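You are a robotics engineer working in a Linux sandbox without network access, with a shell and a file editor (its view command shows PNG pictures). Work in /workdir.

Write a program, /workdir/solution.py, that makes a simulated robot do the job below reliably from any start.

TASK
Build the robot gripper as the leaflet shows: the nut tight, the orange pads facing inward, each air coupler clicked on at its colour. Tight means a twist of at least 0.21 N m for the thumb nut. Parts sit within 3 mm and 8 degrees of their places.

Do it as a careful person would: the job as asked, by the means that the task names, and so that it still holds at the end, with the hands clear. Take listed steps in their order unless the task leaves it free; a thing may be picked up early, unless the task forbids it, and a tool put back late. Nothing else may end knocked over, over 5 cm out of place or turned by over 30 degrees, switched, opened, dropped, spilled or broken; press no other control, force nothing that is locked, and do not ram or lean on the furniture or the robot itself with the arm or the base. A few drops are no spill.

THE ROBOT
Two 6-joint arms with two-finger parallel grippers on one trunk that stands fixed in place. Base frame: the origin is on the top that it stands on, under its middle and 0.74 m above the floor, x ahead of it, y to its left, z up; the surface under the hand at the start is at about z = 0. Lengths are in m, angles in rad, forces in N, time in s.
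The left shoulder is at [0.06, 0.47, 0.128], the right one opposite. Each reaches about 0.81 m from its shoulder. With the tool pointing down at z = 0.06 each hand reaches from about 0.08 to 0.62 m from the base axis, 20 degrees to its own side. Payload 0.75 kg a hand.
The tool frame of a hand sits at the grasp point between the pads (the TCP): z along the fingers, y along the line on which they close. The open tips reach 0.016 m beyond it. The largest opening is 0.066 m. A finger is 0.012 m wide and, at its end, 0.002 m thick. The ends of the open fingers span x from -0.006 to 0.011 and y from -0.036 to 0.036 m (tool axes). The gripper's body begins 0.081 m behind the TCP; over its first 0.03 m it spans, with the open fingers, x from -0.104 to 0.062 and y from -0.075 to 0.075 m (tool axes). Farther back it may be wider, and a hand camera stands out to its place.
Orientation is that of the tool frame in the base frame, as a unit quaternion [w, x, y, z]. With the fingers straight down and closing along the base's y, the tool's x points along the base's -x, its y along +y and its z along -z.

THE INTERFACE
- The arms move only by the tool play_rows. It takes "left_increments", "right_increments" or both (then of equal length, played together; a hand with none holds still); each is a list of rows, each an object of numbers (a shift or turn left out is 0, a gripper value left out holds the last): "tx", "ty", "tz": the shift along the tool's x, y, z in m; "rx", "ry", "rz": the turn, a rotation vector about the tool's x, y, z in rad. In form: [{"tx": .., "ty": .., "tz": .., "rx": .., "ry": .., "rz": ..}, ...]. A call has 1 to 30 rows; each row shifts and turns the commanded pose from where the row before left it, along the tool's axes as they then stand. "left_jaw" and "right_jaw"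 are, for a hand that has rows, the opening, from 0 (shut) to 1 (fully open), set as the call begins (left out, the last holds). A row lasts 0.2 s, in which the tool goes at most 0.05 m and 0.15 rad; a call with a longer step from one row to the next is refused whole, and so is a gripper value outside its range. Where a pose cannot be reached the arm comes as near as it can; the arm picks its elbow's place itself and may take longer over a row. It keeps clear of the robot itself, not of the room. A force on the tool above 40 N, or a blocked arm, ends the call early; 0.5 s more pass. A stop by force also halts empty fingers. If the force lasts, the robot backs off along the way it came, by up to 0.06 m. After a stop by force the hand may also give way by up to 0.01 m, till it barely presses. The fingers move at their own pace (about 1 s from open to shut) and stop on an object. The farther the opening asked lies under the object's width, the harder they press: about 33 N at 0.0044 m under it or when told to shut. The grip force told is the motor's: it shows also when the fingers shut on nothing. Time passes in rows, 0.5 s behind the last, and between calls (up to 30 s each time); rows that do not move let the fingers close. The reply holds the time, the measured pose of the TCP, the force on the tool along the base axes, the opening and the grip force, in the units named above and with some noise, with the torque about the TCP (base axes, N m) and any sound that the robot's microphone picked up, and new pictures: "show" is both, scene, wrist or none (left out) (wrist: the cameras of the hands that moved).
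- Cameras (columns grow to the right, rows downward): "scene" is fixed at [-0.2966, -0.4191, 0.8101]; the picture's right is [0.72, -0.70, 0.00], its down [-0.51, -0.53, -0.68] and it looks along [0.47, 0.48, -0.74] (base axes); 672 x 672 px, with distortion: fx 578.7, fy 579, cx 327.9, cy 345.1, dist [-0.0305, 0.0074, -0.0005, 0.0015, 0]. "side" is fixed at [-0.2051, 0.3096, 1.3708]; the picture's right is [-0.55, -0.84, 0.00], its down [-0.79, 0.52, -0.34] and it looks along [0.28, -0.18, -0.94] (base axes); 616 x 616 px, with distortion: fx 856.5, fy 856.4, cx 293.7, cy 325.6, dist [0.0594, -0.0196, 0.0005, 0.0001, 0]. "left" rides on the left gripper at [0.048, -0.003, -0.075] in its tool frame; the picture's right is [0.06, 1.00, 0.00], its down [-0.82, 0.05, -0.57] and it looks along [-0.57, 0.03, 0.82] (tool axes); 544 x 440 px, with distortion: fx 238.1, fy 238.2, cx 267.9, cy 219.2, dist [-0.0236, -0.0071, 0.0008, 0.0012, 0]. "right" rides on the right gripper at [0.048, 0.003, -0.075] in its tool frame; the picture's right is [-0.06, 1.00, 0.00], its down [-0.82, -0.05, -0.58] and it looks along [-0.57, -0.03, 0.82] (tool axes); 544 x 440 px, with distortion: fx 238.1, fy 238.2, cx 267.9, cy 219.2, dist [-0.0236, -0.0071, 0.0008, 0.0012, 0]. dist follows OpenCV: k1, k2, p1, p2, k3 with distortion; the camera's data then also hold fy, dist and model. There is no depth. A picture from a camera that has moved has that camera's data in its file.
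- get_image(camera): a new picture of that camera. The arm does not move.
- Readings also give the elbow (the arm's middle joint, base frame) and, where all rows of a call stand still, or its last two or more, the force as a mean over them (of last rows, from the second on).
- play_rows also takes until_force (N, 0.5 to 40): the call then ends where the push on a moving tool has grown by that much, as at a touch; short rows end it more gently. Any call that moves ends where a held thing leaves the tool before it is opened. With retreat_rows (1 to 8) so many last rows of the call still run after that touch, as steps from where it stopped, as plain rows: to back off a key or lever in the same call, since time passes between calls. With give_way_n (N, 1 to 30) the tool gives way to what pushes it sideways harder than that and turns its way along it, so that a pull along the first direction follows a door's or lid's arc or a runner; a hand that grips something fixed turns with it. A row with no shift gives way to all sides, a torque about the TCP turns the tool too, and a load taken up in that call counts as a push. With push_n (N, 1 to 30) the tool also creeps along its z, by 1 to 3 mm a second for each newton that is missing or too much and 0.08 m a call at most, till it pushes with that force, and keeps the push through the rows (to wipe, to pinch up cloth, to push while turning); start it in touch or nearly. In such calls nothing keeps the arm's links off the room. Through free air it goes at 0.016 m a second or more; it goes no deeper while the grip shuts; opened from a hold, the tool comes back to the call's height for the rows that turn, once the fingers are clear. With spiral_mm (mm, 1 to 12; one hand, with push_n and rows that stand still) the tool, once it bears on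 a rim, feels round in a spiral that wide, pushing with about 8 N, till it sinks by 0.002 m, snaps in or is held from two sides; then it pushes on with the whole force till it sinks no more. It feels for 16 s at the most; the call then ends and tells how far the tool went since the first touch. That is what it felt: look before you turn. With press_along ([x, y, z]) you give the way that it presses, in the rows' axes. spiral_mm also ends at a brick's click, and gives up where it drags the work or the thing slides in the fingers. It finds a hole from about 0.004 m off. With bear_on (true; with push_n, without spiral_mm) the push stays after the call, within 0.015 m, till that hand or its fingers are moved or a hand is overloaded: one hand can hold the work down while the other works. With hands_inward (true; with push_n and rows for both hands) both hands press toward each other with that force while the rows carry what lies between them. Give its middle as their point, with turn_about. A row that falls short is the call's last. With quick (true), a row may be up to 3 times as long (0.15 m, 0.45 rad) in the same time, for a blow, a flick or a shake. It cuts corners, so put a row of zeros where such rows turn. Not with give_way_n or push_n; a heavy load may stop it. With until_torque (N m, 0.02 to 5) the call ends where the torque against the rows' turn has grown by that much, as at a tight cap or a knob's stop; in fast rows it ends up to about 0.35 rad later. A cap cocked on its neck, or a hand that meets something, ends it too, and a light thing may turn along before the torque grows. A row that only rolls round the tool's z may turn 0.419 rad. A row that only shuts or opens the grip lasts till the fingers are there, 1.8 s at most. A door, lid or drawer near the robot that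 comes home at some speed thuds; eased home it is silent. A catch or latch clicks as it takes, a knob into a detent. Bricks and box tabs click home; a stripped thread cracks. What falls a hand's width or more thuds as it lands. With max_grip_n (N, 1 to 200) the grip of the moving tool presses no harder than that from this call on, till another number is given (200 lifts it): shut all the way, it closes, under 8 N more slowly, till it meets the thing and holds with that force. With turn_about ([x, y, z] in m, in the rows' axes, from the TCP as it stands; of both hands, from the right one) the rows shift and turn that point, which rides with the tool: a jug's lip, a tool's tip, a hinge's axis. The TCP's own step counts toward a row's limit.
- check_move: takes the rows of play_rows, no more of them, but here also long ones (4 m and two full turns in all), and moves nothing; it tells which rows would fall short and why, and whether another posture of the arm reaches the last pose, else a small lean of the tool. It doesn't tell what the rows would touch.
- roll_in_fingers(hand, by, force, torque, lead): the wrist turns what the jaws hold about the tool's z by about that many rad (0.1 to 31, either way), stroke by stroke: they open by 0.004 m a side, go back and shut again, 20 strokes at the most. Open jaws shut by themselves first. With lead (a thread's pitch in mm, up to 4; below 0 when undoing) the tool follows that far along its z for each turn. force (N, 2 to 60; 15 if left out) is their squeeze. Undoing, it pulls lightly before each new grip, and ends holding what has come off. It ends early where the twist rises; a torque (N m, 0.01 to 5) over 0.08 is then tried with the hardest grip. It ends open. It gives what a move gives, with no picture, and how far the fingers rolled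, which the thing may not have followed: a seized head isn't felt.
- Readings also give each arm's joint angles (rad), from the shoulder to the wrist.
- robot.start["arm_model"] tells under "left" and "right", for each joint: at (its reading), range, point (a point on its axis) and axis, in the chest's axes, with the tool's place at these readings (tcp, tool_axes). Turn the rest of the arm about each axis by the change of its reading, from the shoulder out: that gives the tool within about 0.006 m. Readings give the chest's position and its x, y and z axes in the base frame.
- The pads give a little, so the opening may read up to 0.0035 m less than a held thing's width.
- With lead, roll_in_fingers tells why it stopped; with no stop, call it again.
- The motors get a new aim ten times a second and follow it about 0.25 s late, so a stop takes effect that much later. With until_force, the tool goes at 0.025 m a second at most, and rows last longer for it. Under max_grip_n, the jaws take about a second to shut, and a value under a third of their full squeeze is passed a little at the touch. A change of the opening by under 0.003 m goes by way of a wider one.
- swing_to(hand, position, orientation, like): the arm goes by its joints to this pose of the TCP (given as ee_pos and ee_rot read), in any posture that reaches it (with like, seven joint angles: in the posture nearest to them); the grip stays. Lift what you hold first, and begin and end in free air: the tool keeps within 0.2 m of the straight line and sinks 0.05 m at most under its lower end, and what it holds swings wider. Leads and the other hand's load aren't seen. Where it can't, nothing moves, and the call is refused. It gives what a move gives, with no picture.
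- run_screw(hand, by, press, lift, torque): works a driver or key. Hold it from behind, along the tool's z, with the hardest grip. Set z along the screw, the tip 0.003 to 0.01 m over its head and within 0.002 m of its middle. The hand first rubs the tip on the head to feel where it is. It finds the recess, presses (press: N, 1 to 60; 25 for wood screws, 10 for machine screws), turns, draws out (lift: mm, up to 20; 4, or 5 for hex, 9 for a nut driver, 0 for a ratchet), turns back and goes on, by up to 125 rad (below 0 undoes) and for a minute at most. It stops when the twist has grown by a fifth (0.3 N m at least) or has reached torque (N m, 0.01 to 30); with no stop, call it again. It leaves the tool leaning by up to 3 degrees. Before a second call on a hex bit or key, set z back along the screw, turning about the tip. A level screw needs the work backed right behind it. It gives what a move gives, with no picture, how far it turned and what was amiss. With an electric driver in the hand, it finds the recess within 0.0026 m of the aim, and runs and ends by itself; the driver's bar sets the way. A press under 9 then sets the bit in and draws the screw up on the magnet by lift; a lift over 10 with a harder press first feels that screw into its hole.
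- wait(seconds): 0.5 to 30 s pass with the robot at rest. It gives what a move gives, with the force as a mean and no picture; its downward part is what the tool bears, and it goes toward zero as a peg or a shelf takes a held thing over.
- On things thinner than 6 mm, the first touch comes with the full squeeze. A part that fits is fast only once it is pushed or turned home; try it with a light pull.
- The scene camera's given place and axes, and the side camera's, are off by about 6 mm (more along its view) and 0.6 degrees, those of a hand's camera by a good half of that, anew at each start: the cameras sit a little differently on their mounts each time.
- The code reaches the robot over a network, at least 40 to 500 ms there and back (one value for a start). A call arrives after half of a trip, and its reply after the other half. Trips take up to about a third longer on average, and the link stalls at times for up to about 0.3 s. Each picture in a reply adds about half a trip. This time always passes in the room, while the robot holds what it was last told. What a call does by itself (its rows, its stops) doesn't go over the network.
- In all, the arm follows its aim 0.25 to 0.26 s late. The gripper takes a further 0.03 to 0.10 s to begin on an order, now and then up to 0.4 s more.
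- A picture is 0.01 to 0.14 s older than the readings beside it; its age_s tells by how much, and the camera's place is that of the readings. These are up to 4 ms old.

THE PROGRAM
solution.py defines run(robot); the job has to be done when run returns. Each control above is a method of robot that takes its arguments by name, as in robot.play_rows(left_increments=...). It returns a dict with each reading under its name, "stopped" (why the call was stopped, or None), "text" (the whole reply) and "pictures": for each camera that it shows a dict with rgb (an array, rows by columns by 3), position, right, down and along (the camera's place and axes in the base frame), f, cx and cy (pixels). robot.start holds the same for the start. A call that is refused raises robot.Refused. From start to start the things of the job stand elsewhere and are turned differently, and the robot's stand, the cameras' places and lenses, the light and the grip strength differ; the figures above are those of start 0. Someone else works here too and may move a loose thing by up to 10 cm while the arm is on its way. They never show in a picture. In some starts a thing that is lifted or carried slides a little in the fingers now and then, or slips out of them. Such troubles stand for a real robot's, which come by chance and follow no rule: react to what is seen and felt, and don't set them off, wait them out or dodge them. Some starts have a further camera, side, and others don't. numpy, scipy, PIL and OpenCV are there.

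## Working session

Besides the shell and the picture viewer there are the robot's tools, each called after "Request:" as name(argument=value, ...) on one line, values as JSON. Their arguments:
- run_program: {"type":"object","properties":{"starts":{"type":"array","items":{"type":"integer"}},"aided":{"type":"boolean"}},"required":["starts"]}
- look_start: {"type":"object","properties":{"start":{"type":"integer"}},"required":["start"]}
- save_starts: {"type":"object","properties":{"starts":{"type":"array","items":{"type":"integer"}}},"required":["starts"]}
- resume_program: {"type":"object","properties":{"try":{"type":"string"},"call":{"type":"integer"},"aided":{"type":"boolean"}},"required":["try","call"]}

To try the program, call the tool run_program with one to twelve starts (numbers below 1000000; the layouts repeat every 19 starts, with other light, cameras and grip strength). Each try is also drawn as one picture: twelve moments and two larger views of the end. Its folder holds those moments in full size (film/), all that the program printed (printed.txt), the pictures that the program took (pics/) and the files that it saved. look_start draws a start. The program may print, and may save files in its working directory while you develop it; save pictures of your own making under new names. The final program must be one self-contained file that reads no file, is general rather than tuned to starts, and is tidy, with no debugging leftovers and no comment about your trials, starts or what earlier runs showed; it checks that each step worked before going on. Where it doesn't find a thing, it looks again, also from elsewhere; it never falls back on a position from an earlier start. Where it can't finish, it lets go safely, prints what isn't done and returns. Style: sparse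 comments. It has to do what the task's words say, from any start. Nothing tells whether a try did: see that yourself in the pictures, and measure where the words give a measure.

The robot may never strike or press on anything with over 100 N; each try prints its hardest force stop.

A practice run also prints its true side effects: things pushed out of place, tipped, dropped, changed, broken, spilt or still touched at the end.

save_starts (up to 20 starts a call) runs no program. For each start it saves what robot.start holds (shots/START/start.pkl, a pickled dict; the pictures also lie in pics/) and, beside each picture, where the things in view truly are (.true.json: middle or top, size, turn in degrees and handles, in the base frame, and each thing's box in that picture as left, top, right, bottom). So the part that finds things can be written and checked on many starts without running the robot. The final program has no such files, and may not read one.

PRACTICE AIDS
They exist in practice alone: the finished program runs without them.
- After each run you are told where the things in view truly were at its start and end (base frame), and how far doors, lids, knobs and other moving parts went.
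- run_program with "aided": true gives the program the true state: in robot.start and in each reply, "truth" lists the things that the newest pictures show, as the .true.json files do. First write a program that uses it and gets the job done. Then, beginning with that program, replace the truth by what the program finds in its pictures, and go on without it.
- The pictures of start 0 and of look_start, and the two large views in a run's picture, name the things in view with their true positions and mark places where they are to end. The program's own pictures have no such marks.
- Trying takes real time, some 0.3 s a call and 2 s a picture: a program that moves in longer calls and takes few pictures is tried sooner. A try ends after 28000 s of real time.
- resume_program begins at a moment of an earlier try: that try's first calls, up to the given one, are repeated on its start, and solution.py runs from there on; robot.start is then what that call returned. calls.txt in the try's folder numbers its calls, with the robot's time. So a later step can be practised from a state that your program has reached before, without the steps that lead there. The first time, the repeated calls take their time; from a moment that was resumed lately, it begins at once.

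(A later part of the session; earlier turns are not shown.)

```bash
cd /workdir; cat lib_see.py lib_dev.py
```

```text
from lib_parts import *
GRAIN = 1.25
# Mean and spread of ln(R/G), ln(B/G) and ln(G) for each colour, measured against the table top.
LOOKS = [(WOOD, (0, 0, -.15), (.035, .08, .35)),
         (STEEL, (-.17, .30, -.05), (.055, .09, .45)),
         (BRASS, (.04, -.50, -.25), (.06, .13, .35)),
         (BRASS, (.02, -1.0, .05), (.08, .27, .25)),
         (BRONZE, (.17, -.31, -.25), (.055, .10, .4)),
         (BLUE, (-.56, .82, -.5), (.18, .2, .5)),
         (RED, (.72, .20, -.8), (.2, .14, .4)),
         (ORANGE, (.50, -.42, -.5), (.12, .22, .4)),
         (BLACK, (-.13, .28, -1.5), (.14, .24, .42))]


def colours(view):
    """For each colour, how surely each pixel has it."""
    if not hasattr(view, 'colours'):
        r, g, b = np.log(view.img + 4).transpose(2, 0, 1)
        look = np.dstack([r - g, b - g, g])
        plain = look[::3, ::3][view.covered[::3, ::3] == 0]
        wood = np.array([.18, -.31, 5.])
        for spread in ((.13, .15, .9), (.07, .1, .6), (.04, .07, .4)):
            near = plain[(np.abs(plain - wood) < spread).all(1)]
            wood = np.median(near, 0) if len(near) > 100 else wood
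        odds = np.zeros((MIRROR,) + g.shape, np.float32)
        for colour, mean, spread in LOOKS:
            odds[colour] += np.exp(-.5 * (((look - wood - mean) / spread) ** 2).sum(2))
        odds *= (view.covered == 0) / (odds.sum(0) + 0.003)
        odds[SHEEN] = odds[BLACK] + odds[STEEL]
        view.colours = odds
    return view.colours


def on_plane(T, rays, z):
    """Where rays of a camera at T meet the level z."""
    d = rays @ T[:3, :3].T
    return T[:3, 3] + d * ((z - T[2, 3]) / np.minimum(d[..., 2], -1e-3))[..., None]


def blobs(view, tints, z, least, most):
    """The places, on the level z, of the patches of these colours that have such an area."""
    mask = (sum(colours(view)[c] for c in tints) > .5).astype(np.uint8)
    _, _, stats, middles = cv2.connectedComponentsWithStats(mask)
    rays, pixels = view.rays(np.nan_to_num(middles)), stats[:, cv2.CC_STAT_AREA]
    P = on_plane(view.T, rays, z)
    areas = pixels * (carry(inv(view.T), P)[:, 2] / view.K[0, 0]) ** 2 / norm(rays, axis=1)
    steep = (view.T[2, 3] - z) / norm(P - view.T[:3, 3], axis=1) > 0.55
    return P[steep & (pixels > 7) & (areas > least) & (areas < most)]


def in_sight(view, point, solids):
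    P = np.linspace(point, view.T[:3, 3], 100)
    return all(solid.depth(carry(inv(T), P)).max() < -2 for T, solid in solids)


class Window:
    """A view's colours round a point, as seen by a camera aimed at it."""

    def __init__(self, view, centre, radius):
        c = carry(inv(view.T), centre)
        self.range, self.half = norm(c), int(radius / GRAIN)
        across = np.cross([0, 1, 0], c)
        R = np.stack([a / norm(a) for a in (across, np.cross(c, across), c)], 1)
        self.T = view.T @ pose(R=R)
        x, y = np.meshgrid(*[np.arange(-self.half, self.half + 1) * GRAIN] * 2)
        P = np.dstack([x, y, x * 0 + self.range]) @ R.T
        self.open, uv = view.shows(P).astype(np.float32), view.project(P)
        self.colours = [view.sample(uv, layer) * self.open for layer in colours(view)]

    def match(self, T, shape, slack):
        """Shifts a shape over the table to where its colours agree best. Returns the agreement and the pose."""
        P = carry(inv(self.T) @ T, shape.skin)
        order, level = np.argsort(-P[:, 2]), shape.outward @ T[2, :3] > .8
        tints = np.select([(shape.tints <= BRONZE) & ~level, (shape.tints == BLACK) & level], [MIRROR, SHEEN], shape.tints)
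        uv = (P[order, :2] / P[order, 2:] * self.range / GRAIN + self.half + .5).astype(int)
        low, high, n = uv.min(0) - 4, uv.max(0) + 5, int(slack / GRAIN)
        if low.min() < n or high.max() > 2 * self.half - n:
            return 0., T
        drawn = np.zeros((high - low)[::-1], np.uint8)
        drawn[uv[:, 1] - low[1], uv[:, 0] - low[0]] = tints[order]
        rim = cv2.dilate(drawn, np.ones((7, 7))) * (cv2.dilate(drawn, np.ones((3, 3))) == 0) > 0
        area = np.s_[low[1] - n:high[1] + n, low[0] - n:high[0] + n]

        def overlap(layer, mask):
            return cv2.matchTemplate(layer[area], mask.astype(np.float32), cv2.TM_CCORR)

        plain = (drawn > 0) & (drawn != MIRROR)
        met = sum(overlap(self.colours[c], (drawn == c) - 1. * rim) for c in np.unique(drawn[plain]))
        score = met / np.maximum(overlap(self.open, plain), 0.7 * plain.sum() + 1)
        v, u = np.unravel_index(score.argmax(), score.shape)
        middle = carry(T, shape.skin.mean(0))
        ray = carry(inv(self.T), middle)
        ray = ray / ray[2] + np.array([u - n, v - n, 0]) * GRAIN / self.range
        return float(score[v, u]), pose(on_plane(self.T, ray, middle[2]) - middle) @ T


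def refit(view, T, shape, pivot, sigmas, reaches, blockers=()):
    """Fits a pose near T, along the base's axes and about a pivot. Returns it with the share of edges met."""
    into = inv(view.T)
    others = [(into @ S, other, 0.7) for S, other in blockers if norm(S[:2, 3] - T[:2, 3]) < 130]
    x, _, share = fit(view, lambda v: into @ about(pivot, v) @ T, shape, np.zeros(6), prior(*sigmas), reaches, others)
    show(view, into @ about(pivot, x) @ T, shape, others)
    return about(pivot, x) @ T, share


def rated(view, window, kind, T):
    """The part fitted near T, scored by its colours and by how many of its edges are met and missed."""
    still = kind.round and abs(T[2, 2]) > .99
    for reaches in ((6, 4), (4, 2.5, 2)):
        T, share = refit(view, T, kind.shape, carry(T, kind.middle), (2, 2, .3, .002, .002, .002 if still else .2), reaches)
    showing = len(visible(view, inv(view.T) @ T, kind.shape, [])) / (.55 * len(kind.shape.corners))
    return Part(kind, T, window.match(T, kind.shape, GRAIN)[0] + (share - .4) * showing + (.4 if T[2, 2] > .95 else .35))


def sought(view, kind, T, slack):
    window = Window(view, carry(T, kind.middle), 70)
    return rated(view, window, kind, window.match(T, kind.shape, slack)[1])


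def guesses(view, kind, mark, seed, rests):
    """How a part whose mark shows at the seed may lie there."""
    window, eye = Window(view, seed, norm(kind.shape.skin - mark.at, axis=1).max() + 21), view.T[:3, 3]
    for rest in rests:
        tries = []
        for yaw in np.arange(0, 360, 360 if kind.round and abs(rest[2, 2]) > .99 else 15) * DEG:
            T = flat(yaw=yaw) @ rest
            at = carry(T, mark.at)
            shift = eye + (seed - eye) * (eye[2] - at[2]) / (eye[2] - seed[2]) - at
            tries.append(window.match(pose(shift) @ T, kind.shape, 9))
        scores = np.array([score for score, _ in tries])
        peaks = (scores >= np.roll(scores, 1)) & (scores >= np.roll(scores, -1)) & (scores > max(.3, scores.max() - .2))
        for i in [i for i in np.argsort(-scores) if peaks[i]][:3]:
            yield rated(view, window, kind, tries[i][1])


def confirmed(views, part, solids):
    """The part as scored by the nearest views that show it, and by how well they agree."""
    views = [view for view in sorted(views, key=lambda view: norm(view.T[:3, 3] - part.middle))
             if view.shows(carry(inv(view.T) @ part.T, part.kind.shape.skin[::5])).mean() > .7
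             and in_sight(view, part.middle, solids)]
    if len(views) < 2:
        return part
    found = [sought(view, part.kind, part.T, 3) for view in views[:4]]
    middle = np.mean([one.middle for one in found], 0)
    return Part(part.kind, max(found, key=lambda one: one.score).T,
                np.mean([one.score - .03 * norm(one.middle - middle) for one in found]))


def spot(views, kind, rests, wanted, solids):
    """The ways in which a part may lie at the patches of its colour, of those at a wanted place."""
    found = [part for view in views for mark in kind.marks
             for seed in blobs(view, mark.tints, mark.at[2], 0.2 * mark.area, 2.5 * mark.area + 200)
             if wanted(seed) and in_sight(view, seed, solids) for part in guesses(view, kind, mark, seed, rests)]
    distinct = []
    for part in sorted(found, key=lambda part: -part.score):
        rivals = [other for other in distinct if norm(other.middle - part.middle) < 25]
        if part.score > 1 and len(rivals) < 10 and not any(map(part.equals, rivals)):
            distinct.append(part)
    return [confirmed(views, part, solids) for part in distinct]


def find_again(view, part):
    """The part near where it is thought to lie, or upside down there, with some credit for that."""
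    poses = [part.T] + [flat(*part.middle[:2]) @ rest for rest in part.kind.rests if rest[2, 2] * part.T[2, 2] < -.95]
    again = max((sought(view, part.kind, T, 9) for T in poses), key=lambda found: found.score)
    again.score += .2
    return again


class Assembly:
    """The outside of the body with what is fitted to it."""

    def __init__(self, fitted):
        pieces = [(np.eye(4), BODY)] + [(part.T, part.kind.shape) for part in fitted]
        self.skin = np.concatenate([carry(T, shape.skin) for T, shape in pieces])
        self.outward = np.concatenate([shape.outward @ T[:3, :3].T for T, shape in pieces])
        self.tints = np.concatenate([shape.tints for _, shape in pieces])


def find_body(view, fitted, fixtures):
    """Finds the body by its coloured ports, wherever it shows. Returns its pose with the share of edges met."""
    whole, best = Assembly(fitted), (None, 0.)
    for kind in COUPLERS:
        port = pose(-kind.seats[0][:3, 3])
        for seed in blobs(view, kind.marks[0].tints, TOP, 120, 900):
            if not in_sight(view, seed, fixtures):
                continue
            window = Window(view, seed, 150)
            score, T = max((window.match(flat(*seed[:2], yaw, TOP) @ port, whole, 12) for yaw in np.arange(45) * 8 * DEG),
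                           key=lambda found: found[0])
            if score > .3:
                T, share = refit(view, T, BODY, carry(T, UP * TOP), (15, 15, 15, .06, .06, .1), COARSE[1:],
                                 [(T @ part.T, part.kind.shape) for part in fitted])
                best = max(best, (T, share * min(1, 2 * view.shows(carry(inv(view.T) @ T, BODY.corners[:, 0])).mean())),
                           key=lambda found: found[1])
    return best


def levelled(T, pivot):
    """The body's pose flat on the table, with the pivot where T has it."""
    S = flat(yaw=yaw_of(T))
    S[:2, 3] = (carry(T, pivot) - carry(S, pivot))[:2]
    return S


class Table:
    """Where the views show bare table top, and what stands on it besides the parts."""
    CELL = 5.

    def __init__(self, views):
        x, y = np.meshgrid(np.arange(-150, 850, self.CELL), np.arange(-700, 700, self.CELL))
        self.cells = np.dstack([x, y, 0 * x])
        wood, seen, strange = np.zeros((3,) + x.shape, np.float32)
        for view in views:
            P = carry(inv(view.T), self.cells)
            uv, shown = view.project(P), view.shows(P) & (norm(P, axis=2) < 2.2 * view.T[2, 3])
            wood = np.maximum(wood, view.sample(uv, colours(view)[WOOD]) * shown)
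            strange += (1 - view.sample(uv, colours(view)[:SHEEN].sum(0))) * shown
            seen += shown
        self.bare, self.taken = wood > .5, (wood <= .5) & (seen > 0)
        self.clutter = [self.leaflet()] + self.walls() + self.boxes(self.taken & (strange > .4 * seen))
        self.room = cv2.distanceTransform(self.bare.astype(np.uint8), cv2.DIST_L2, 3) * self.CELL

    def leaflet(self):
        """The leaning board, found by its foot."""
        n, half, best = 56, 212, (-np.inf, None)
        grid = np.dstack(np.meshgrid(*[np.arange(-n, n + 1) * self.CELL] * 2))
        signs = self.taken.astype(np.float32) - self.bare
        for yaw in np.arange(-45, 46, 1.5) * DEG:
            x, y = (grid @ rot(UP * yaw)[:2, :2]).transpose(2, 0, 1)
            foot = (x > 0) & (x < 40) & (np.abs(y) < half)
            round_it = (x > -25) & (x < 40) & (np.abs(y) < half + 45) & ~foot
            score = cv2.filter2D(signs, -1, foot - 1. * round_it, borderType=cv2.BORDER_CONSTANT)
            at = np.unravel_index(score.argmax(), score.shape)
            best = max(best, (score[at], flat(*self.cells[at][:2], yaw)), key=lambda found: found[0])
        return best[1] @ pose((-5, 0, 0), rot([0, .537, 0])), Box((0, 200), (-half, half), (0, 310), STEEL)

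    def walls(self):
        """Blocks for all that lies beyond the table's sides and back."""
        x, y, far = self.cells[0, :, 0], self.cells[:, 0, 1], 1200
        rows = y[self.taken[:, (x > 150) & (x < 400)].mean(1) > .5]
        columns = x[self.taken[np.abs(y) < 450].mean(0) > .85]
        spans = (((-far, far), (min(rows[rows > 480], default=y[-1]), far)),
                 ((-far, far), (-far, max(rows[rows < -480], default=y[0]))),
                 ((min(columns[columns > 640], default=x[-1]), far), (-far, far)))
        return [(np.eye(4), Box(*span, (-far, far), STEEL)) for span in spans]

    def boxes(self, mask):
        mask = cv2.morphologyEx(mask.astype(np.uint8), cv2.MORPH_OPEN, np.ones((5, 5)))
        out = []
        for contour in cv2.findContours(mask, cv2.RETR_EXTERNAL, cv2.CHAIN_APPROX_NONE)[0]:
            P = self.cells[contour[:, 0, 1], contour[:, 0, 0]]
            low, high = P.min(0) - 8, P.max(0) + 8
            if (high - low).max() > 70:
                out.append((np.eye(4), Box((low[0], high[0]), (low[1], high[1]), (0, 135), STEEL)))
        return out

    def room_at(self, p):
        column, row = ((p[:2] - self.cells[0, 0, :2]) / self.CELL + .5).astype(int)
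        return self.room[row, column] if 0 <= row < len(self.room) and 0 <= column < len(self.room[0]) else 0
from lib_job import *
import pickle as _pk, time as _tm, traceback as _tb
np.set_printoptions(suppress=True, linewidth=200, precision=2)
_NOTES, _SHOWN, _LOG = [], [], []
def note(*a):
    _NOTES.append('%d ' % (len(_LOG) - 1) + ' '.join('%.2f' % v if isinstance(v, float) else str(v) for v in a).replace('\n', ' | '))
def show(view, T, shape, blockers=()):
    _SHOWN.append((len(_LOG) - 1, view.project(carry(T, visible(view, T, shape, blockers)[:, 0])).astype(np.float32)))
class Logged:
    def __init__(s, robot): s._r = robot; s.start = robot.start; s.Refused = robot.Refused; _LOG.append(('start', {}, s._slim(robot.start))); s.t0 = _tm.time()
    def _slim(s, r):
        r = dict(r); r['pictures'] = {k: dict(p, rgb=cv2.imencode('.png', p['rgb'])[1]) for k, p in r.get('pictures', {}).items()}; return r
    def save(s):
        _pk.dump(_LOG, open('log.pkl', 'wb')); _pk.dump(_SHOWN, open('shown.pkl', 'wb')); open('notes.txt', 'w').write('\n'.join(_NOTES) + '\n'); print('real s', round(_tm.time() - s.t0))
    def __getattr__(s, name):
        f = getattr(s._r, name)
        def g(**k):
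            try: r = f(**k)
            except s.Refused as e:
                _LOG.append((name, k, {'refused': str(e)})); raise
            _LOG.append((name, k, s._slim(r))); return r
        return g
def true_pose(t):
    return flat(t['centre'][0] * 1e3, t['centre'][1] * 1e3, (t['yaw'] - (90 if 'body' in t['name'] else 0)) * DEG)
def truth_of(reply, part):
    things = reply.get('truth') or []
    B = [true_pose(t) for t in things if 'body' in t['name']]
    C = [t for t in things if t['name'] == part.kind.name]
    if not B or not C: return ''
    out = []
    for t in C:
        p = carry(inv(B[0]), np.array(t['centre']) * 1e3)
        if norm(p[:2] - part.T[:2, 3]) < 25: out.append('T(r %.1f a %.0f foot %.0f yaw %.0f tilt %s)' % (norm(p[:2]), np.arctan2(p[1], p[0]) / DEG % 360, t['foot_top_z'][0] * 1e3, (t['yaw'] - yaw_of(B[0]) / DEG) % 360, t['tilt']))
    return ' '.join(out) + ' B%s' % np.r_[B[0][:2, 3], yaw_of(B[0]) / DEG].round()
def true_hold(load):
    arm = load.arm
    C = [t for t in arm.reply.get('truth') or [] if t['name'] == load.kind.name]
    if not C: return ''
    t = min(C, key=lambda t: norm(np.array(t['centre']) * 1e3 - arm.tool[:3, 3]))
    c = np.array([-2.5 if load.kind is FINGER else 0, 0, load.kind.shape.height / 2])
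    return '%s t%d' % ((carry(inv(arm.tool), np.array(t['centre']) * 1e3) - carry(load.hold, c)).round(1), t['tilt'])
def stock(job, near):
    return ' '.join('%s(%d,%d%s)%.2f' % (p.kind.name.split()[-1 if 'air' not in p.kind.name else 0], *p.middle[:2], '' if p.upright else ',t%d' % round(np.arccos(p.T[2, 2].clip(-1, 1)) / DEG), p.score) for p in job.scene.loose if near is None or norm(p.middle - near) < 70)
def error(job, seat):
    return '%s %s' % ((untwist(inv(seat) @ inv(job.scene.body) @ job.active.tool @ job.load.hold) * [1, 1, 1, 1 / DEG, 1 / DEG, 1 / DEG]).round(1), job.active.reply[job.active.side + '_contact_force'])
def run(robot):
    robot = Logged(robot)
    try:
        job = Job(robot)
        try: job.work()
        except Trouble as t: note('GAVE UP', t); print('gave up', t)
        job.finish()
    except Exception:
        note(_tb.format_exc()); print(_tb.format_exc()[-600:])
    robot.save()
```

```bash
cd /workdir; cat lib_arm.py lib_cal.py
```

```text
from lib_geo import *
JOINTS = [0, 1, 3, 4, 5, 6]
TIP = 15.5
FULL_OPENING = 66.
FOLDED = 2.68  # beyond this bend of the elbow, the hand comes up against its own arm's base
SLACK = np.array([5, 5, 7, 15, 15, 40]) * 1e-4
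# Outline of one finger as the hand's camera sees it: tool x, depth behind the pad, tool z.
FINGER_OUTLINE = np.array([[[8.7, 2.24, 14.5], [13.6, 13.3, -10.5]],
                           [[-1., 0., TIP], [7., 0., TIP]],
                           [[-2., .13, 13.5], [-16.4, 4.15, -25.5]]])


def both_fingers(P, opening):
    return [P * [1, s, 1] + [0, s * opening / 2, 0] for s in (-1, 1)]


def finger_edges(opening):
    rows = []
    for lines in both_fingers(FINGER_OUTLINE, opening):
        for (a, b), n in zip(lines, (14, 8, 20)):
            rows += [[p, (b - a) / norm(b - a), UP] for p in np.linspace(a, b, n)]
    return np.array(rows)


def hand_points(opening):
    """Points on the fingers' surface, and on the rest of the hand, in the tool frame."""
    wedge = [[x, t, TIP - d] for d in (0, 4, 8, 13, 19, 26, 34, 42)
             for x in np.linspace(-2.5 - .37 * d, 8.5 + .2 * d, 4) for t in (.1 * d, 2 + .44 * d)]
    root = [[x, t, z] for x in (-28, -5, 18) for t in (5, 25, 42) for z in (-35, -60)]
    housing = [[x, y, z] for x in (-110, -70, 35, 68) for y in (-28, 28) for z in (-75, -135)]
    housing += [[x, y, z] for x in (-35, 35) for y in (-78, 78) for z in (-78, -115)]
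    housing += [[x, y, -210] for x in (-45, 45) for y in (-45, 45)]
    return (np.concatenate(both_fingers(np.array(wedge), opening)),
            np.concatenate(both_fingers(np.array(root, float), opening) + [housing]))


class Arm:
    """One arm. Its poses are true ones: the joint readings plus calibrated offsets."""

    def __init__(self, robot, side):
        self.robot, self.side = robot, side
        start = robot.start
        model = start['arm_model'][side]
        chest = pose(np.array(start['chest position']) * 1e3, proper(np.array(start['chest axes']).T))
        self.zero, self.limits = np.array(model['at'])[JOINTS], np.array(model['range'])[JOINTS]
        axes = np.array(model['axis'])[JOINTS] @ chest[:3, :3].T
        self.axes = axes / norm(axes, axis=1, keepdims=True)
        self.points = carry(chest, np.array(model['point'])[JOINTS] * 1e3)
        self.rest = chest @ pose(np.array(model['tcp']) * 1e3, proper(np.array(model['tool_axes']).T))
        self.shoulder, self.sense = self.points[1], np.sign(self.axes[5] @ self.rest[:3, 2])
        self.wrist = carry(inv(self.rest), self.points[4])
        self.span = norm(self.points[2] - self.shoulder) + norm(self.points[4] - self.points[2])
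        self.offsets, self.bias, self.lead = np.zeros(6), np.zeros(6), np.full(6, 0.9)
        self.take(start)
        self.aim, self.synced, self.clicked = self.q.copy(), False, False
        self.mount = self.nominal_mount = inv(self.fk(self.q)) @ View(start['pictures'][side]).T

    def chain(self, q):
        T, axes, points = np.eye(4), [], []
        for a, p, turn in zip(self.axes, self.points, q - self.zero):
            axes.append(T[:3, :3] @ a)
            points.append(carry(T, p))
            R = rot(a * turn)
            T = T @ pose(p - R @ p, R)
        return T @ self.rest, np.array(axes), np.array(points)

    def fk(self, q):
        return self.chain(q)[0]

    def jacobian(self, q):
        T, axes, points = self.chain(q)
        return T, np.c_[np.cross(axes, T[:3, 3] - points), axes].T

    def stretch(self, T):
        return norm(carry(T, self.wrist) - self.shoulder) / self.span

    def solve(self, T, near=None):
        """Joint readings at which the tool truly stands at T, or None."""
        if self.stretch(T) > 0.997:
            return None
        if near is None:
            q = np.array([0., 0.3, 1.3, 0., 1.6, 0.])
            here, there = self.chain(q)[2][4] - self.shoulder, carry(T, self.wrist) - self.shoulder
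            q[0] = self.axes[0, 2] * wrap(np.arctan2(there[1], there[0]) - np.arctan2(here[1], here[0]))
            q[5] = self.sense * yaw_of(inv(self.fk(q)) @ T)
        else:
            q = near + self.offsets
        weight = np.r_[[2e-3] * 3, 1, 1, 1]
        for _ in range(30):
            F, J = self.jacobian(q)
            miss = weight * np.r_[T[:3, 3] - F[:3, 3], rotvec(T[:3, :3] @ F[:3, :3].T)]
            if np.abs(miss).max() < 2e-5:
                q = q - self.offsets
                q[5] = wrap(q[5]) if near is None else q[5]
                return q if self.room(q) > 0.02 else None
            J = J * weight[:, None]
            step = np.linalg.solve(J.T @ J + 1e-6 * np.eye(6), J.T @ miss)
            q = q + step * min(1, 0.4 / np.abs(step).max())
        return None

    def room(self, q):
        return np.minimum(q - self.limits[:, 0], self.limits[:, 1] - q).min()

    def softness(self, q):
        """How far each joint sags from its aim, and how far its friction holds it back."""
        T, axes, points = self.chain(q)
        load = np.zeros(3)
        for centre, weight in ((points[2], 5.9e-3), (points[4], 8.8e-3), (carry(T, UP * -110), 8.8e-3)):
            load -= np.cross(axes[:3], centre - points[:3])[:, 2] * weight
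        sag = np.array([0, 2.14 * load[1], 1.77 * load[2], 0, 0, 0])
        friction = np.array([5.5, 1.5 + 1.25 * abs(load[1]), 9.5, 2.5, 2.5, 6.5])
        return sag * 1e-3, friction * 1e-3

    def readings(self, reply):
        q = np.array(reply[self.side + '_joint angles'])[JOINTS]
        T, J = self.jacobian(q)
        return q + np.linalg.pinv(J[:3]) @ (np.array(reply[self.side + '_ee_pos']) * 1e3 - T[:3, 3])

    def take(self, reply):
        self.reply, self.q, self.opening = reply, self.readings(reply), reply[self.side + '_width'] * 1e3

    @property
    def tool(self):
        return self.fk(self.q + self.offsets)

    def aim_for(self, q, way):
        """The aim that brings joints moving that way to q; those of way 0 are left slack there."""
        sag, friction = self.softness(q)
        return q - sag + friction * (self.bias + way * self.lead)

    def learn(self, start, way):
        miss = (self.aim - self.aim_for(self.q, way)) / self.softness(self.q)[1]
        miss = 0.1 * np.clip(miss, -1, 1) * ((self.q - start) * way > 2e-3)
        self.bias, self.lead = np.clip(self.bias + miss, -.6, .6), np.clip(self.lead + miss * way, .4, 1.8)

    def call(self, control, **arguments):
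        try:
            self.take(getattr(self.robot, control)(**arguments))
        except self.robot.Refused as refusal:
            raise Trouble(f'{control} was refused: {refusal}')
        self.synced = self.synced and not self.reply['stopped'] and not any('out of reach' in key for key in self.reply)
        self.clicked |= any(sound in (self.reply.get('heard') or '') for sound in ('click', 'snap'))

    def swing(self, q):
        """Goes by the joints to the readings q. A shoulder that overshoots ends no lower than that."""
        start, way = self.q, np.sign(q - self.q) * (np.abs(q - self.q) > SLACK)
        aim = self.aim_for(q, np.r_[way[0], -way.any().astype(int), way[2:]])
        T = self.fk(aim)
        x, y, z, w = Rotation.from_matrix(T[:3, :3]).as_quat().tolist()
        try:
            self.call('swing_to', hand=self.side, position=(T[:3, 3] / 1e3).tolist(), orientation=[w, x, y, z],
                      like=np.insert(aim, 2, 0.).tolist())
        except Trouble:
            if np.abs(q - start).max() < 0.5:
                raise
            note('swing split')
            self.swing((start + q) / 2)
            return self.swing(q)
        self.aim, self.synced = aim, not self.reply['stopped']
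        if not self.synced:
            raise Trouble('the arm was stopped')
        self.learn(start, way)

    def play(self, rows, opening=None, **options):
        options[self.side + '_increments'] = rows
        if opening is not None:
            options[self.side + '_jaw'] = float(np.clip(opening / FULL_OPENING, 0, 1))
        self.call('play_rows', **options)

    def glide(self, path, touching=False, **options):
        """Moves through joint readings."""
        if not self.synced:
            self.swing(self.q)
        start, anchor, aim, way, rows = self.q, self.q, self.aim, np.zeros(6), []
        for q in path:
            moving = np.abs(q - anchor) > SLACK
            way, anchor = np.where(moving, np.sign(q - anchor), way), np.where(moving, q, anchor)
            before, aim = self.fk(aim), self.aim_for(q, way)
            step = untwist(inv(before) @ self.fk(aim)) / [1e3, 1e3, 1e3, 1, 1, 1]
            rows.append(dict(zip(('tx', 'ty', 'tz', 'rx', 'ry', 'rz'), step.tolist())))
        self.play(rows + [{}], **options)
        self.aim = aim
        if not touching:
            if not self.synced:
                raise Trouble('the arm was stopped')
            self.learn(start, way)

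    def line(self, T, pace=15., **options):
        """Moves straight to T, by at most pace mm a row."""
        here, path = self.tool, [self.q]
        shift, turn = T[:3, 3] - here[:3, 3], rotvec(here[:3, :3].T @ T[:3, :3])
        n = int(min(28, max(norm(shift) / pace, norm(turn) / 0.08) + 1))
        for u in np.arange(1, n + 1) / n:
            path.append(self.solve(pose(here[:3, 3] + u * shift, here[:3, :3] @ rot(u * turn)), path[-1]))
            if path[-1] is None:
                raise Trouble('out of reach')
        self.glide(path[1:], **options)

    def levers(self, point):
        """Where a point of the tool is, and how base, shoulder and elbow move it."""
        T, axes, points = self.chain(self.q + self.offsets)
        p = carry(T, point)
        return p, np.cross(axes[:3], p - points[:3]).T

    def line_up(self, point, target, above, tolerance):
        """Brings a point of the tool to where the shoulder alone would lower it on the target."""
        for count in range(12):
            p, J = self.levers(point)
            if count > 2 and norm((target - p)[:2]) > 8:
                raise Trouble('the hand is held back')
            step = np.linalg.solve(J, target - p)
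            step *= np.abs(step) * norm(J[:2], axis=0) > tolerance * (1 + count / 12)
            rise = target[2] + above - p[2] - J[2, 2] * step[2]
            step[1] = rise / J[2, 1] if abs(rise) > 1 else 0
            if not step.any():
                break
            self.glide([self.q + np.r_[step, 0, 0, 0]])

    def dip(self, point, depth):
        step = np.array([0, -depth / self.levers(point)[1][2, 1], 0, 0, 0, 0])
        self.glide([self.q + u * step for u in np.linspace(.2, 1, 5)], touching=True)

    def relax(self):
        self.glide([self.q], touching=True)

    def roll(self, angle, pace, **options):
        rows = int(abs(angle) / pace) + 1
        self.play([{'rz': angle / rows}] * rows, **options)
        self.aim = self.aim + np.r_[0, 0, 0, 0, 0, self.sense * angle]

    def rolled(self):
        return self.sense * self.q[5]

    def roll_torque(self):
        return abs(self.tool[:3, 2] @ self.reply[self.side + '_torque'])

    def feel(self):
        """Presses down and feels round for the way in."""
        self.relax()
        self.play([{}] * 3, push_n=10, spiral_mm=3, press_along=(-self.tool[2, :3]).tolist())
        note('   felt', self.reply['text'].split('\n')[-1][-150:], self.reply['stopped'])
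        self.synced = False

    def grip(self, opening, **options):
        self.play([{}], opening, **options)

    def look(self):
        if self.side not in self.reply.get('pictures', {}):
            self.play([{}], show='wrist')
        return self.view(self.reply)

    def view(self, reply):
        """The hand's picture in a reply, with its true pose and the fingers masked out."""
        view = View(reply['pictures'][self.side])
        view.T = self.fk(self.readings(reply) + self.offsets) @ self.mount
        outline = np.array([[8.7, 0, TIP], [8.7, 2.2, TIP], [17.6, 22, -30], [19, 70, -32], [-30, 90, -62],
                            [-31, 8, -64], [-16.4, 4.1, -25.5], [-1.7, 0, TIP]])
        for corners in both_fingers(outline, reply[self.side + '_width'] * 1e3):
            P = carry(inv(self.mount), corners)
            uv = P[:, :2] / P[:, 2:] * view.K.diagonal()[:2] + view.K[:2, 2]
            cv2.fillPoly(view.covered, [uv.round().astype(np.int32)], 1)
        view.covered = cv2.dilate(view.covered, np.ones((7, 7), np.uint8))
        return view
from lib_arm import *
from lib_see import *


class Sighting:
    """A shape's pose in a hand's camera, with its uncertainty."""

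    def __init__(self, arm, T, information):
        self.arm, self.q, self.T = arm, arm.q, T
        floor = np.diag([.35 ** 2] * 3 + [.003 ** 2] * 3)
        self.whiten = np.linalg.cholesky(inv(inv(information + 1e-6 * np.eye(6)) + floor)).T

    def miss(self, T):
        return self.whiten @ untwist(inv(self.T) @ T)


def sight_fingers(arm, view):
    T = inv(arm.mount) @ pose(UP * TIP)
    edges = finger_edges(arm.opening)
    edges[:, 0, 2] -= TIP
    x, seen, share = fit(view, lambda v: T @ twist(v), None, np.zeros(6), prior(5, 5, 5, .01, .01, .01),
                         (14, 10) + MEDIUM, edges=edges)
    return [Sighting(arm, T @ twist(x), seen)] if share > 0.6 else []


def sight_body(arm, view, body):
    if body is None:
        return []
    T = inv(view.T) @ body @ pose(UP * TOP)
    x, seen, share = fit(view, lambda v: T @ twist(v) @ pose(UP * -TOP), BODY, np.zeros(6),
                         prior(15, 15, 15, .06, .06, .1), COARSE)
    note('sight', arm.side, share, x[:3], x[3:] / DEG)
    return [Sighting(arm, T @ twist(x), seen)] if share > 0.6 else []


class Calibration:
    """Finds the arms' joint offsets, the camera mounts and the body's pose from sightings."""

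    def __init__(self, arms, body):
        self.arms, self.rough, self.of_body, self.of_fingers = arms, body, [], []
        self.scale = np.r_[([.03] * 6 + [4] * 3 + [.008] * 3) * len(arms), 40, 40, .2]
        self.z, self.error = np.zeros(len(self.scale)), np.inf

    def adopt(self, z):
        v = z * self.scale
        for i, arm in enumerate(self.arms):
            arm.offsets, arm.mount = v[12 * i:12 * i + 6], arm.nominal_mount @ twist(v[12 * i + 6:12 * i + 12])
        return self.rough @ flat(*v[-3:])

    def misses(self, z):
        top = self.adopt(z) @ pose(UP * TOP)
        return np.concatenate([s.miss(inv(s.arm.fk(s.q + s.arm.offsets) @ s.arm.mount) @ top) for s in self.of_body]
                              + [0.5 * s.miss(inv(s.arm.mount) @ pose(UP * TIP)) for s in self.of_fingers])

    def solve(self):
        z, unit = self.z, np.eye(len(self.z))
        for tolerance in (30, 5):
            r = self.misses(z)
            J = np.stack([(self.misses(z + 1e-4 * e) - r) / 1e-4 for e in unit], 1)
            step, weight = z * 0, r * 0 + 1
            for _ in range(8):
                step = -np.linalg.solve((J.T * weight) @ J + unit, (J.T * weight) @ r + z)
                weight = np.repeat(1 / (1 + (norm((r + J @ step).reshape(-1, 6), axis=1) / tolerance) ** 2), 6)
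            z = z + step
        self.z, self.error = z, np.sqrt(np.mean(self.misses(z) ** 2))
        return self.adopt(z)
```

```bash
cd /workdir; cat lib_geo.py; cat w13.sh; cat w3.py; cat t2.py; cat x_drop.py
```

```text
import cv2
import numpy as np
from scipy.spatial.transform import Rotation

# Lengths are in mm and angles in rad, except where the robot is addressed.
DEG = np.pi / 180
UP = np.array([0., 0., 1.])
DOWN = np.diag([-1., 1., -1.])
inv = np.linalg.inv
norm = np.linalg.norm


class Trouble(Exception):
    """A step didn't go as planned."""


def proper(R):
    return Rotation.from_matrix(R).as_matrix()


def rot(v):
    return cv2.Rodrigues(np.array(v, float))[0]


def rotvec(R):
    return Rotation.from_matrix(R).as_rotvec()


def pose(p=(0, 0, 0), R=None):
    T = np.eye(4)
    T[:3, 3] = p
    if R is not None:
        T[:3, :3] = R
    return T


def flat(x=0., y=0., yaw=0., z=0.):
    return pose((x, y, z), rot(UP * yaw))


def twist(x):
    return pose(x[:3], rot(x[3:6]))


def untwist(T):
    return np.r_[T[:3, 3], rotvec(T[:3, :3])]


def about(point, x):
    return pose(point) @ twist(x) @ pose(-np.array(point, float))


def raised(T, height):
    return pose(UP * height) @ T


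def carry(T, P):
    return P @ T[:3, :3].T + T[:3, 3]


def yaw_of(T):
    return np.arctan2(T[1, 0], T[0, 0])


def wrap(a):
    return (a + np.pi) % (2 * np.pi) - np.pi


class Box:
    def __init__(self, x, y, z, colour, yaw=0.):
        self.lo, self.hi = np.array([x, y, z], float).T
        self.colour, self.R = colour, rot(UP * yaw)

    def depth(self, P):
        Q = P @ self.R
        return np.minimum(Q - self.lo, self.hi + UP * (0 if self.colour else 20) - Q).min(-1)

    def edges(self, step):
        out = []
        for i, t in enumerate(np.eye(3)):
            j, k = (i + 1) % 3, (i + 2) % 3
            n = max(2, int((self.hi[i] - self.lo[i]) / step))
            along = np.linspace(self.lo[i], self.hi[i], n + 2)[1:-1]
            for u in (self.lo[j], self.hi[j]):
                for v in (self.lo[k], self.hi[k]):
                    p = np.zeros((n, 3))
                    p[:, i], p[:, j], p[:, k] = along, u, v
                    out.append(np.stack([p, p * 0 + t, p * 0 + np.eye(3)[j]], 1) @ self.R.T)
        return np.concatenate(out)


class Cylinder:
    def __init__(self, r, z, colour, at=(0., 0.), taper=0.):
        self.r, self.z, self.colour, self.at, self.taper = r, z, colour, np.array(at[:2], float), taper

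    def radius(self, z):
        return self.r - self.taper * (z - self.z[0]) / (self.z[1] - self.z[0])

    def depth(self, P):
        z, top = P[..., 2], self.z[1] + (0 if self.colour else 20)
        radial = self.radius(z) - np.hypot(P[..., 0] - self.at[0], P[..., 1] - self.at[1])
        return np.minimum(radial, np.minimum(z - self.z[0], top - z))

    def edges(self, step):
        n = max(16, int(2 * np.pi * self.r / step))
        a = (np.arange(n) + .5) * 2 * np.pi / n
        out = np.stack([np.cos(a), np.sin(a), 0 * a], 1)
        return np.concatenate([np.stack([out * self.radius(z) + np.r_[self.at, z], np.cross(UP, out), out], 1)
                               for z in self.z])

    def outline(self, eye, step):
        d = eye[:2] - self.at
        if norm(d) < 1.5 * self.r:
            return np.zeros((0, 3, 3))
        n = max(2, int((self.z[1] - self.z[0]) / step / 2))
        rows = []
        for side in (-1, 1):
            a = np.arctan2(d[1], d[0]) + side * np.arccos(self.r / norm(d))
            out = np.array([np.cos(a), np.sin(a), 0])
            rows += [[out * self.radius(z) + np.r_[self.at, z], UP, out] for z in np.linspace(*self.z, n + 2)[1:-1]]
        return np.array(rows)


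class Shape:
    """Solids laid over one another in order; one of colour 0 is a hollow, open at the top."""

    def __init__(self, solids, step=1.3):
        self.solids, self.step = solids, step
        E = np.concatenate([s.edges(step) for s in solids])
        a, b = 0.05 * E[:, 2], 0.05 * np.cross(E[:, 1], E[:, 2])
        near = np.stack([self.colour(E[:, 0] + i * a + j * b) for i in (-1, 1) for j in (-1, 1)], 1)
        filled = (near > 0).sum(1)
        two_tone = (filled == 2) & (near.sum(1) != 2 * near.max(1))
        E = E[(filled == 1) | two_tone]
        self.corners = E[np.unique(E[:, :2].reshape(-1, 6).round(2), axis=0, return_index=True)[1]]
        self.radius = norm(E[:, 0, :2], axis=1).max()
        self.height = E[:, 0, 2].max()
        r = np.arange(-self.radius, self.radius + 1, 0.75 * step)
        P = np.stack(np.meshgrid(r, r, np.arange(0.3, self.height, 0.75 * step)), -1).reshape(-1, 3)
        depth = self.depth(P)
        self.skin = P[(depth > 0) & (depth < step)]
        self.tints = self.colour(self.skin)
        self.outward = self.normals(self.skin)

    def normals(self, P):
        slope = np.stack([self.depth(P - e) - self.depth(P + e) for e in np.eye(3) * .6], 1)
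        return slope / (norm(slope, axis=1, keepdims=True) + 1e-9)

    def colour(self, P):
        c = np.zeros(P.shape[:-1], int)
        for s in self.solids:
            c[s.depth(P) > 0] = s.colour
        return c

    def depth(self, P):
        d = np.full(P.shape[:-1], -1e3)
        for s in self.solids:
            d = np.maximum(d, s.depth(P)) if s.colour else np.minimum(d, -s.depth(P))
        return d

    def edges(self, eye):
        out = [self.corners]
        for s in self.solids:
            if isinstance(s, Cylinder) and s.colour and s.z[1] - s.z[0] > 4:
                E = s.outline(eye, self.step)
                out.append(E[(self.depth(E[:, 0] + 0.1 * E[:, 2]) < 0) & (self.depth(E[:, 0] - 0.1 * E[:, 2]) > 0)])
        return np.concatenate(out)


SIGHT = np.cumsum(np.linspace(0.5, 3.0, 48))


def hidden(P, eye, blockers):
    """Which points P have a blocker (pose, shape, margin) between them and the eye."""
    d = eye - P
    length = norm(d, axis=1, keepdims=True)
    Q = P[:, None] + np.minimum(SIGHT, length)[..., None] * (d / length)[:, None]
    out = np.zeros(len(P), bool)
    for T, shape, margin in blockers:
        L = carry(inv(T), Q)
        close = (np.hypot(L[..., 0], L[..., 1]) < shape.radius + 3) & (L[..., 2] < shape.height + 3)
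        hit = np.zeros(close.shape, bool)
        hit[close] = shape.depth(L[close]) > -margin
        out |= hit.any(1)
    return out


class View:
    def __init__(self, pic):
        self.height, self.width = pic['rgb'].shape[:2]
        self.K = np.array([[pic['f'], 0, pic['cx']], [0, pic.get('fy', pic['f']), pic['cy']], [0, 0, 1.]])
        self.dist = np.array(pic.get('dist', np.zeros(5)), float)
        axes = np.stack([pic['right'], pic['down'], pic['along']], 1)
        self.T = pose(np.array(pic['position']) * 1e3, proper(axes))
        self.covered = np.zeros((self.height, self.width), np.uint8)
        self.img = cv2.GaussianBlur(pic['rgb'].astype(np.float32), (0, 0), 0.7)

    def project(self, P):
        z = np.maximum(P[..., 2], 1.)
        x, y = P[..., 0] / z, P[..., 1] / z
        k1, k2, p1, p2, k3 = self.dist
        r2 = np.minimum(x * x + y * y, 3.)
        g = 1 + r2 * (k1 + r2 * (k2 + r2 * k3))
        u = x * g + 2 * p1 * x * y + p2 * (r2 + 2 * x * x)
        v = y * g + p1 * (r2 + 2 * y * y) + 2 * p2 * x * y
        return np.stack([u, v], -1) * self.K.diagonal()[:2] + self.K[:2, 2]

    def rays(self, uv):
        n = cv2.undistortPoints(np.array(uv, float).reshape(-1, 1, 2), self.K, self.dist).reshape(-1, 2)
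        return np.c_[n, np.ones(len(n))]

    def within(self, uv, border=3):
        return ((uv > border) & (uv < np.array([self.width, self.height]) - 1 - border)).all(-1)

    def sample(self, uv, img=None):
        uv = np.clip(uv, -1e3, 1e4).astype(np.float32)
        return cv2.remap(self.img if img is None else img, uv[..., 0], uv[..., 1], cv2.INTER_LINEAR,
                         borderMode=cv2.BORDER_REPLICATE)

    def shows(self, P):
        uv = self.project(P)
        u, v = np.clip(uv + .5, 0, [self.width - 1, self.height - 1]).astype(int).T
        return self.within(uv) & (P[..., 2] > 10) & (self.covered[v, u] == 0).T

    def cover(self, P):
        """Masks out what points, given in the camera's frame, hide."""
        mask = np.zeros_like(self.covered)
        cv2.fillConvexPoly(mask, cv2.convexHull(self.project(P).round().astype(np.int32)), 1)
        self.covered |= cv2.dilate(mask, np.ones((5, 5), np.uint8))

    def normals(self, T, E):
        uv = self.project(carry(T, E[:, 0]))
        t = self.project(carry(T, E[:, 0] + 0.1 * E[:, 1])) - uv
        t /= norm(t, axis=1, keepdims=True) + 1e-9
        return uv, t, np.c_[t[:, 1], -t[:, 0]]

    def snap(self, T, E, reach):
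        """For each model edge point, the nearby picture edge: place, normal and weight."""
        uv, t, n = self.normals(T, E)
        d = np.arange(-reach - 1, reach + 1.01, 0.5)
        grid = uv[:, None] + d[None, :, None] * n[:, None]
        profile = sum(self.sample(grid + k * t[:, None]) for k in (-1.3, 0, 1.3)) / 3
        g, d = norm(profile[:, 2:] - profile[:, :-2], axis=2), d[1:-1]
        peak = (g[:, 1:-1] >= g[:, 2:]) & (g[:, 1:-1] > g[:, :-2])
        worth = np.where(peak, np.sqrt(g[:, 1:-1]) * np.exp(-(d[1:-1] / reach) ** 2 * 0.7), 0)
        i, k = worth.argmax(1) + 1, np.arange(len(E))
        a, b, c = g[k, i - 1], g[k, i], g[k, i + 1]
        shift = d[i] + 0.25 * np.clip((a - c) / np.minimum(a - 2 * b + c, -1e-6), -1, 1)
        good = (worth.max(1) > 0) & self.within(uv)
        return uv + shift[:, None] * n, n, np.where(good, b * b / (b * b + 64), 0)


COARSE = (20, 14, 9, 6, 4, 2.5, 2)
MEDIUM = COARSE[2:]


def prior(*sigmas):
    return np.diag(1 / np.array(sigmas, float) ** 2)


def fit(view, place, shape, x, information, reaches, blockers=(), edges=None):
    """Fits parameters x of place(x), a shape's pose in the camera, to the picture's edges.

    information: inverse covariance of the prior, which lies at x = 0.
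    Returns x, the picture's own information on it, and the share of edges that were met.
    """
    x = np.array(x, float)
    seen, share, E = np.zeros((len(x), len(x))), 0., None
    for count, reach in enumerate(reaches):
        T = place(x)
        if count % 2 == 0:
            E = visible(view, T, shape, blockers) if edges is None else edges
        if len(E) < 8:
            return x, seen * 0, 0.
        target, n, weight = view.snap(T, E, reach)

        def miss(v):
            return ((view.project(carry(place(v), E[:, 0])) - target) * n).sum(1)

        scale = max(0.45, 0.22 * reach)
        J = np.stack([(miss(x + 1e-5 * e) - miss(x)) / 1e-5 for e in np.eye(len(x))], 1)
        for _ in range(5):
            r = miss(x)
            w = weight / (1 + (r / scale) ** 2) / (2 * scale) ** 2
            seen = (J.T * w) @ J
            x = x - np.linalg.solve(seen + information, (J.T * w) @ r + information @ x)
        share = float(np.mean(weight * np.exp(-miss(x) ** 2 / 2)))
    return x, seen, share


def visible(view, T, shape, blockers):
    eye = inv(T)[:3, 3]
    E = shape.edges(eye)
    P = carry(T, E[:, 0])
    keep = view.shows(P)
    E, P = E[keep], P[keep]
    return E[~hidden(P, np.zeros(3), [(T, shape, -0.12)] + list(blockers))]
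python3 w13.py 0 0 1 2 3 > o1.txt 2>&1 & python3 w13.py 1 4 5 6 7 8 > o2.txt 2>&1; wait; cat o1.txt o2.txt
python3 -c "
import pickle; from mont import mont
a,b=[pickle.load(open('im%d.pkl'%i,'rb')) for i in (0,1)]; mont(a[0]+b[0],'v/a.png',6,1,a[1]+b[1])"
"""toppled parts at random places: moves needed"""
import sys; a=sys.argv[1:]; sys.argv=sys.argv[:1]
from t2 import *
import collections
rng=np.random.default_rng(int(a[0])); res=collections.defaultdict(list)
for n in range(int(a[1])):
    i=rng.integers(19); job,scene=load(i); job.scene=scene
    k=rng.integers(13); kind=ORDER[k]
    if not kind.rests[1:]: continue
    for other in ORDER[:k]:
        p=[p for p in scene.loose if p.kind is other][0]; scene.loose.remove(p); scene.fitted.append(Part(other,scene.missing(other)[0]))
    ps=[p for p in scene.loose if p.kind is kind]
    old=ps[0]; scene.loose.remove(old); j=rng.integers(len(kind.rests[1:]))
    for _ in range(200):
        u=rng.uniform(); xy=scene.body[:2,3]+rot(UP*u*6.3)[:2,0]*rng.uniform(68,125)
        T=flat(*xy,rng.uniform(0,7))@kind.rests[1:][j]; P=carry(T,kind.shape.skin[::9])
        if all(s.depth(carry(inv(S),P)).max()<-1 for S,s in scene.solids()+scene.fixtures()): break
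    part=Part(kind,T); out=''; t0=time.process_time()
    for m in range(5):
        scene.loose.append(part)
        plan=plan_fit(job.arms,scene,part) if part.upright else Plan()
        if plan.grasp: out+='F'; break
        plan=plan_shift(job.arms,scene,part); scene.loose.remove(part)
        if not plan.grasp: out+='X'; break
        part=Part(kind,plan.place); out+='%d%s%s,'%(round(np.arccos(plan.place[2,2].clip(-1,1))/DEG),'e'*(plan.grasp.side>3),'c'*int(norm(plan.grasp.hold-plan.grasp.square().hold)>.01))
    gap=norm(xy-scene.body[:2,3])
    res[kind.name,round(np.arccos(kind.rests[1:][j][2,2].clip(-1,1))/DEG)].append(out+('(L%d %d,%d d%d)'%(i,*xy,gap) if 'F' not in out else '')+('[%ds]'%(time.process_time()-t0) if time.process_time()-t0>20 else ''))
for k,v in sorted(res.items()): print(k,dict(collections.Counter(v)))
import sys,pickle,time,json
exec(open('solution.py').read())
KINDS={k.name:k for k in ORDER}
class FakeTable:
    def __init__(s,c): s.clutter=c
    def room_at(s,p): return min([200]+[-b.depth(carry(inv(T),np.r_[p[:2],5])) for T,b in s.clutter])
def load(i):
    S=pickle.load(open(f'shots/{i}/start.pkl','rb')); th={}
    for c in ('scene','side'):
        try:
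            for t in json.load(open(f'shots/{i}/pics/000_{c}.true.json'))['things']: th[(t['name'],tuple(t.get('centre',())))]=t
        except FileNotFoundError: pass
    class R: start=S
    job=Job(R); true=Scene(job.arms); cl=[]
    for t in th.values():
        if 'centre' not in t: continue
        T=true_pose(t)
        if 'body' in t['name']: true.body=T
        elif t['name'] in KINDS: true.loose.append(Part(KINDS[t['name']],T))
        elif 'leaflet' in t['name']: cl.append((T @ flat(yaw=np.pi / 2) @ pose((-105, 0, 0), rot([0, .537, 0])), Box((0, 200), (-212, 212), (0, 310), STEEL)))
        elif 'size' in t and t['centre'][2] > 0 and t['size'][2] > .03: cl.append((T, Box(np.array([-500, 500]) * t['size'][0], np.array([-500, 500]) * t['size'][1], (0, t['size'][2] * 1e3), STEEL)))
    true.table=FakeTable(cl); return job,true
if __name__=='__main__':
  for i in map(int,sys.argv[1:]):
    job,scene=load(i); worst=[]; t0=time.process_time()
    for arm in job.arms:
        side=np.sign(arm.shoulder[1]); g=[]
        for T in [parked_pose(arm)]+[drawn_in(arm,pose((x,y*side,240),rot([0,-l*DEG,0])@DOWN),0) for x,y,l in LOOKOUTS]+[parked_pose(arm)]:
            for q in route(arm,job.scene,T):
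                g.append(min(min(scene.gaps(arm.fk(arm.q+u*(q-arm.q)),66)) for u in np.linspace(0,1,15))); arm.q=q
        worst.append((int(min(g)),int(np.argmin(g))))
    job.scene=scene; out=[]
    for kind in ORDER:
        for _ in range(3):
            try: plan=job.choose(kind)
            except Trouble as t: out.append('NONE(%s)'%t); break
            out.append('%s%.1f%s'%(plan.grasp.arm.side[0],plan.cost,'/%d'%round(plan.grasp.lean/DEG) if plan.grasp.lean else '')+('' if plan.seat is not None else '->(%d,%d)'%tuple(plan.place[:2,3])))
            scene.loose.remove(plan.part)
            if plan.seat is not None: scene.fitted.append(Part(kind,plan.seat)); break
            scene.loose.append(Part(kind,plan.place))
    print(i,worst,' '.join(out),'%.0fs'%(time.process_time()-t0),flush=True)
def all_truth(job):
    return ' '.join('%s(%d,%d,%d y%d t%d)' % (t['name'].split()[-1], *(np.array(t['centre']) * 1e3), t['yaw'], t['tilt']) for t in job.active.reply.get('truth') or [] if t['name'] == job.dropped.name)
class DropJob(Job):
    mode = dropped = None
    def let_fall(self, T, target):
        arm = self.active; self.dropped = self.load.kind; self.mode = None
        Job.travel(self, arm, T)
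        d = (target - arm.tool[:3, 3]) * [1, 1, 0]; d = d / max(norm(d), 1) * self.speed
        R = arm.tool[:3, :3]; s = R.T @ d / 1e3; w = self.rng.normal(0, .06, 2)
        arm.play([dict(tx=s[0], ty=s[1], tz=s[2], rx=w[0], ry=w[1])] * 2 + [{}], self.load.width + 8)
        arm.synced = False
        arm.play([{}] * 5, show='scene')
        note('DROP', self.dropped.name, arm.tool[:3, 3], arm.reply.get('heard'), all_truth(self))
        self.load = None
    def table_drop(self, kind):
        plan = self.choose(kind)
        if not self.pick(plan): return False
        arm, rng = self.active, self.rng
        spots = [p for p in self.scene.free_spots() if norm(p - self.scene.body[:2, 3]) > 130 and norm(p - arm.shoulder[:2]) < 480]
        p = spots[rng.integers(min(25, len(spots)))]
        T = arm.tool; T[:3, 3] = np.r_[p, rng.uniform(90, 170)]
        self.speed = rng.uniform(5, 25)
        self.let_fall(T, self.scene.body[:3, 3])
        return True
    def erect(self, kind):
        parts = [p for p in self.scene.loose if p.kind is kind]
        if len(parts) < len(self.scene.missing(kind)): raise Trouble('it is not in sight')
        bad = [p for p in parts if not p.upright]
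        if not bad: return True
        plan = plan_shift(self.arms, self.scene, bad[0])
        if not plan.grasp: raise Trouble('no hand can get at it')
        note('ERECT', kind.name, plan.grasp.arm.side, plan.cost, plan.grasp.lean / DEG, plan.place[:3, 2:].T)
        if self.pick(plan): self.set_down(plan.place)
        return False
    def insert(self, seat):
        if self.mode != 'over': return Job.insert(self, seat)
        rng = self.rng; T = self.over(seat, self.scene.top() + rng.uniform(14, 40))
        d = (self.active.tool - T)[:3, 3] * [1, 1, 0]; d /= norm(d)
        self.speed = rng.uniform(0, 8)
        self.let_fall(pose(d * rng.uniform(0, 35)) @ T, T[:3, 3])
        self.mode = 'over'
        raise Dropped()
class Dropped(Exception): pass
def run(robot):
    robot = Logged(robot)
    try:
        job = DropJob(robot); rng = job.rng = np.random.default_rng(int(abs(sum(robot.start['left_joint angles'])) * 1e4) + int(robot.start['pictures']['left']['rgb'].sum()))
        try:
            job.prepare()
            pool = [FINGER, FINGER, COUPLERS[rng.integers(2)], SENSOR, SENSOR, NUT, RING, PISTON, SLIDE, COVER]
            for kind in [pool[i] for i in rng.permutation(len(pool))[:3]]:
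                try:
                    job.persist(lambda: job.table_drop(kind))
                    job.recover(); job.survey(0)
                    job.persist(lambda: job.erect(kind))
                    note('ERECTED', kind.name)
                except Trouble as t: note('GAVE UP', kind.name, t)
            first = rng.integers(0, 11)
            for i, kind in enumerate(ORDER):
                for again in range(4):
                    job.mode = 'over' if i >= first and again < 2 else None
                    try:
                        job.persist(lambda: job.fit_one(kind)); break
                    except Dropped:
                        on = False
                        for arm in job.arms:
                            for T in job.body_views(arm)[:4]:
                                if job.look_from(arm, T):
                                    note('PERCH', arm.side, len(job.scene.fitted), kind.name)
                                    on |= sum(t['name'] == kind.name and t['centre'][2] > .03 and norm(np.array(t['centre'][:2]) * 1e3 - job.scene.body[:2, 3]) < 70 for t in arm.reply['truth']) > sum(p.kind is kind for p in job.scene.fitted)
                        note('FITTED', [(p.kind.name, p.T.round(3).tolist()) for p in job.scene.fitted], job.scene.body.round(4).tolist())
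                        if on: raise Trouble('on the assembly')
                        job.survey(0)
                if kind is NUT: job.persist(lambda: job.tighten(job.scene.fitted[-1]) or True)
        except Trouble as t: note('GAVE UP', t); print('gave up', t)
        job.finish()
    except Exception:
        note(_tb.format_exc()); print(_tb.format_exc()[-600:])
    robot.save()
```

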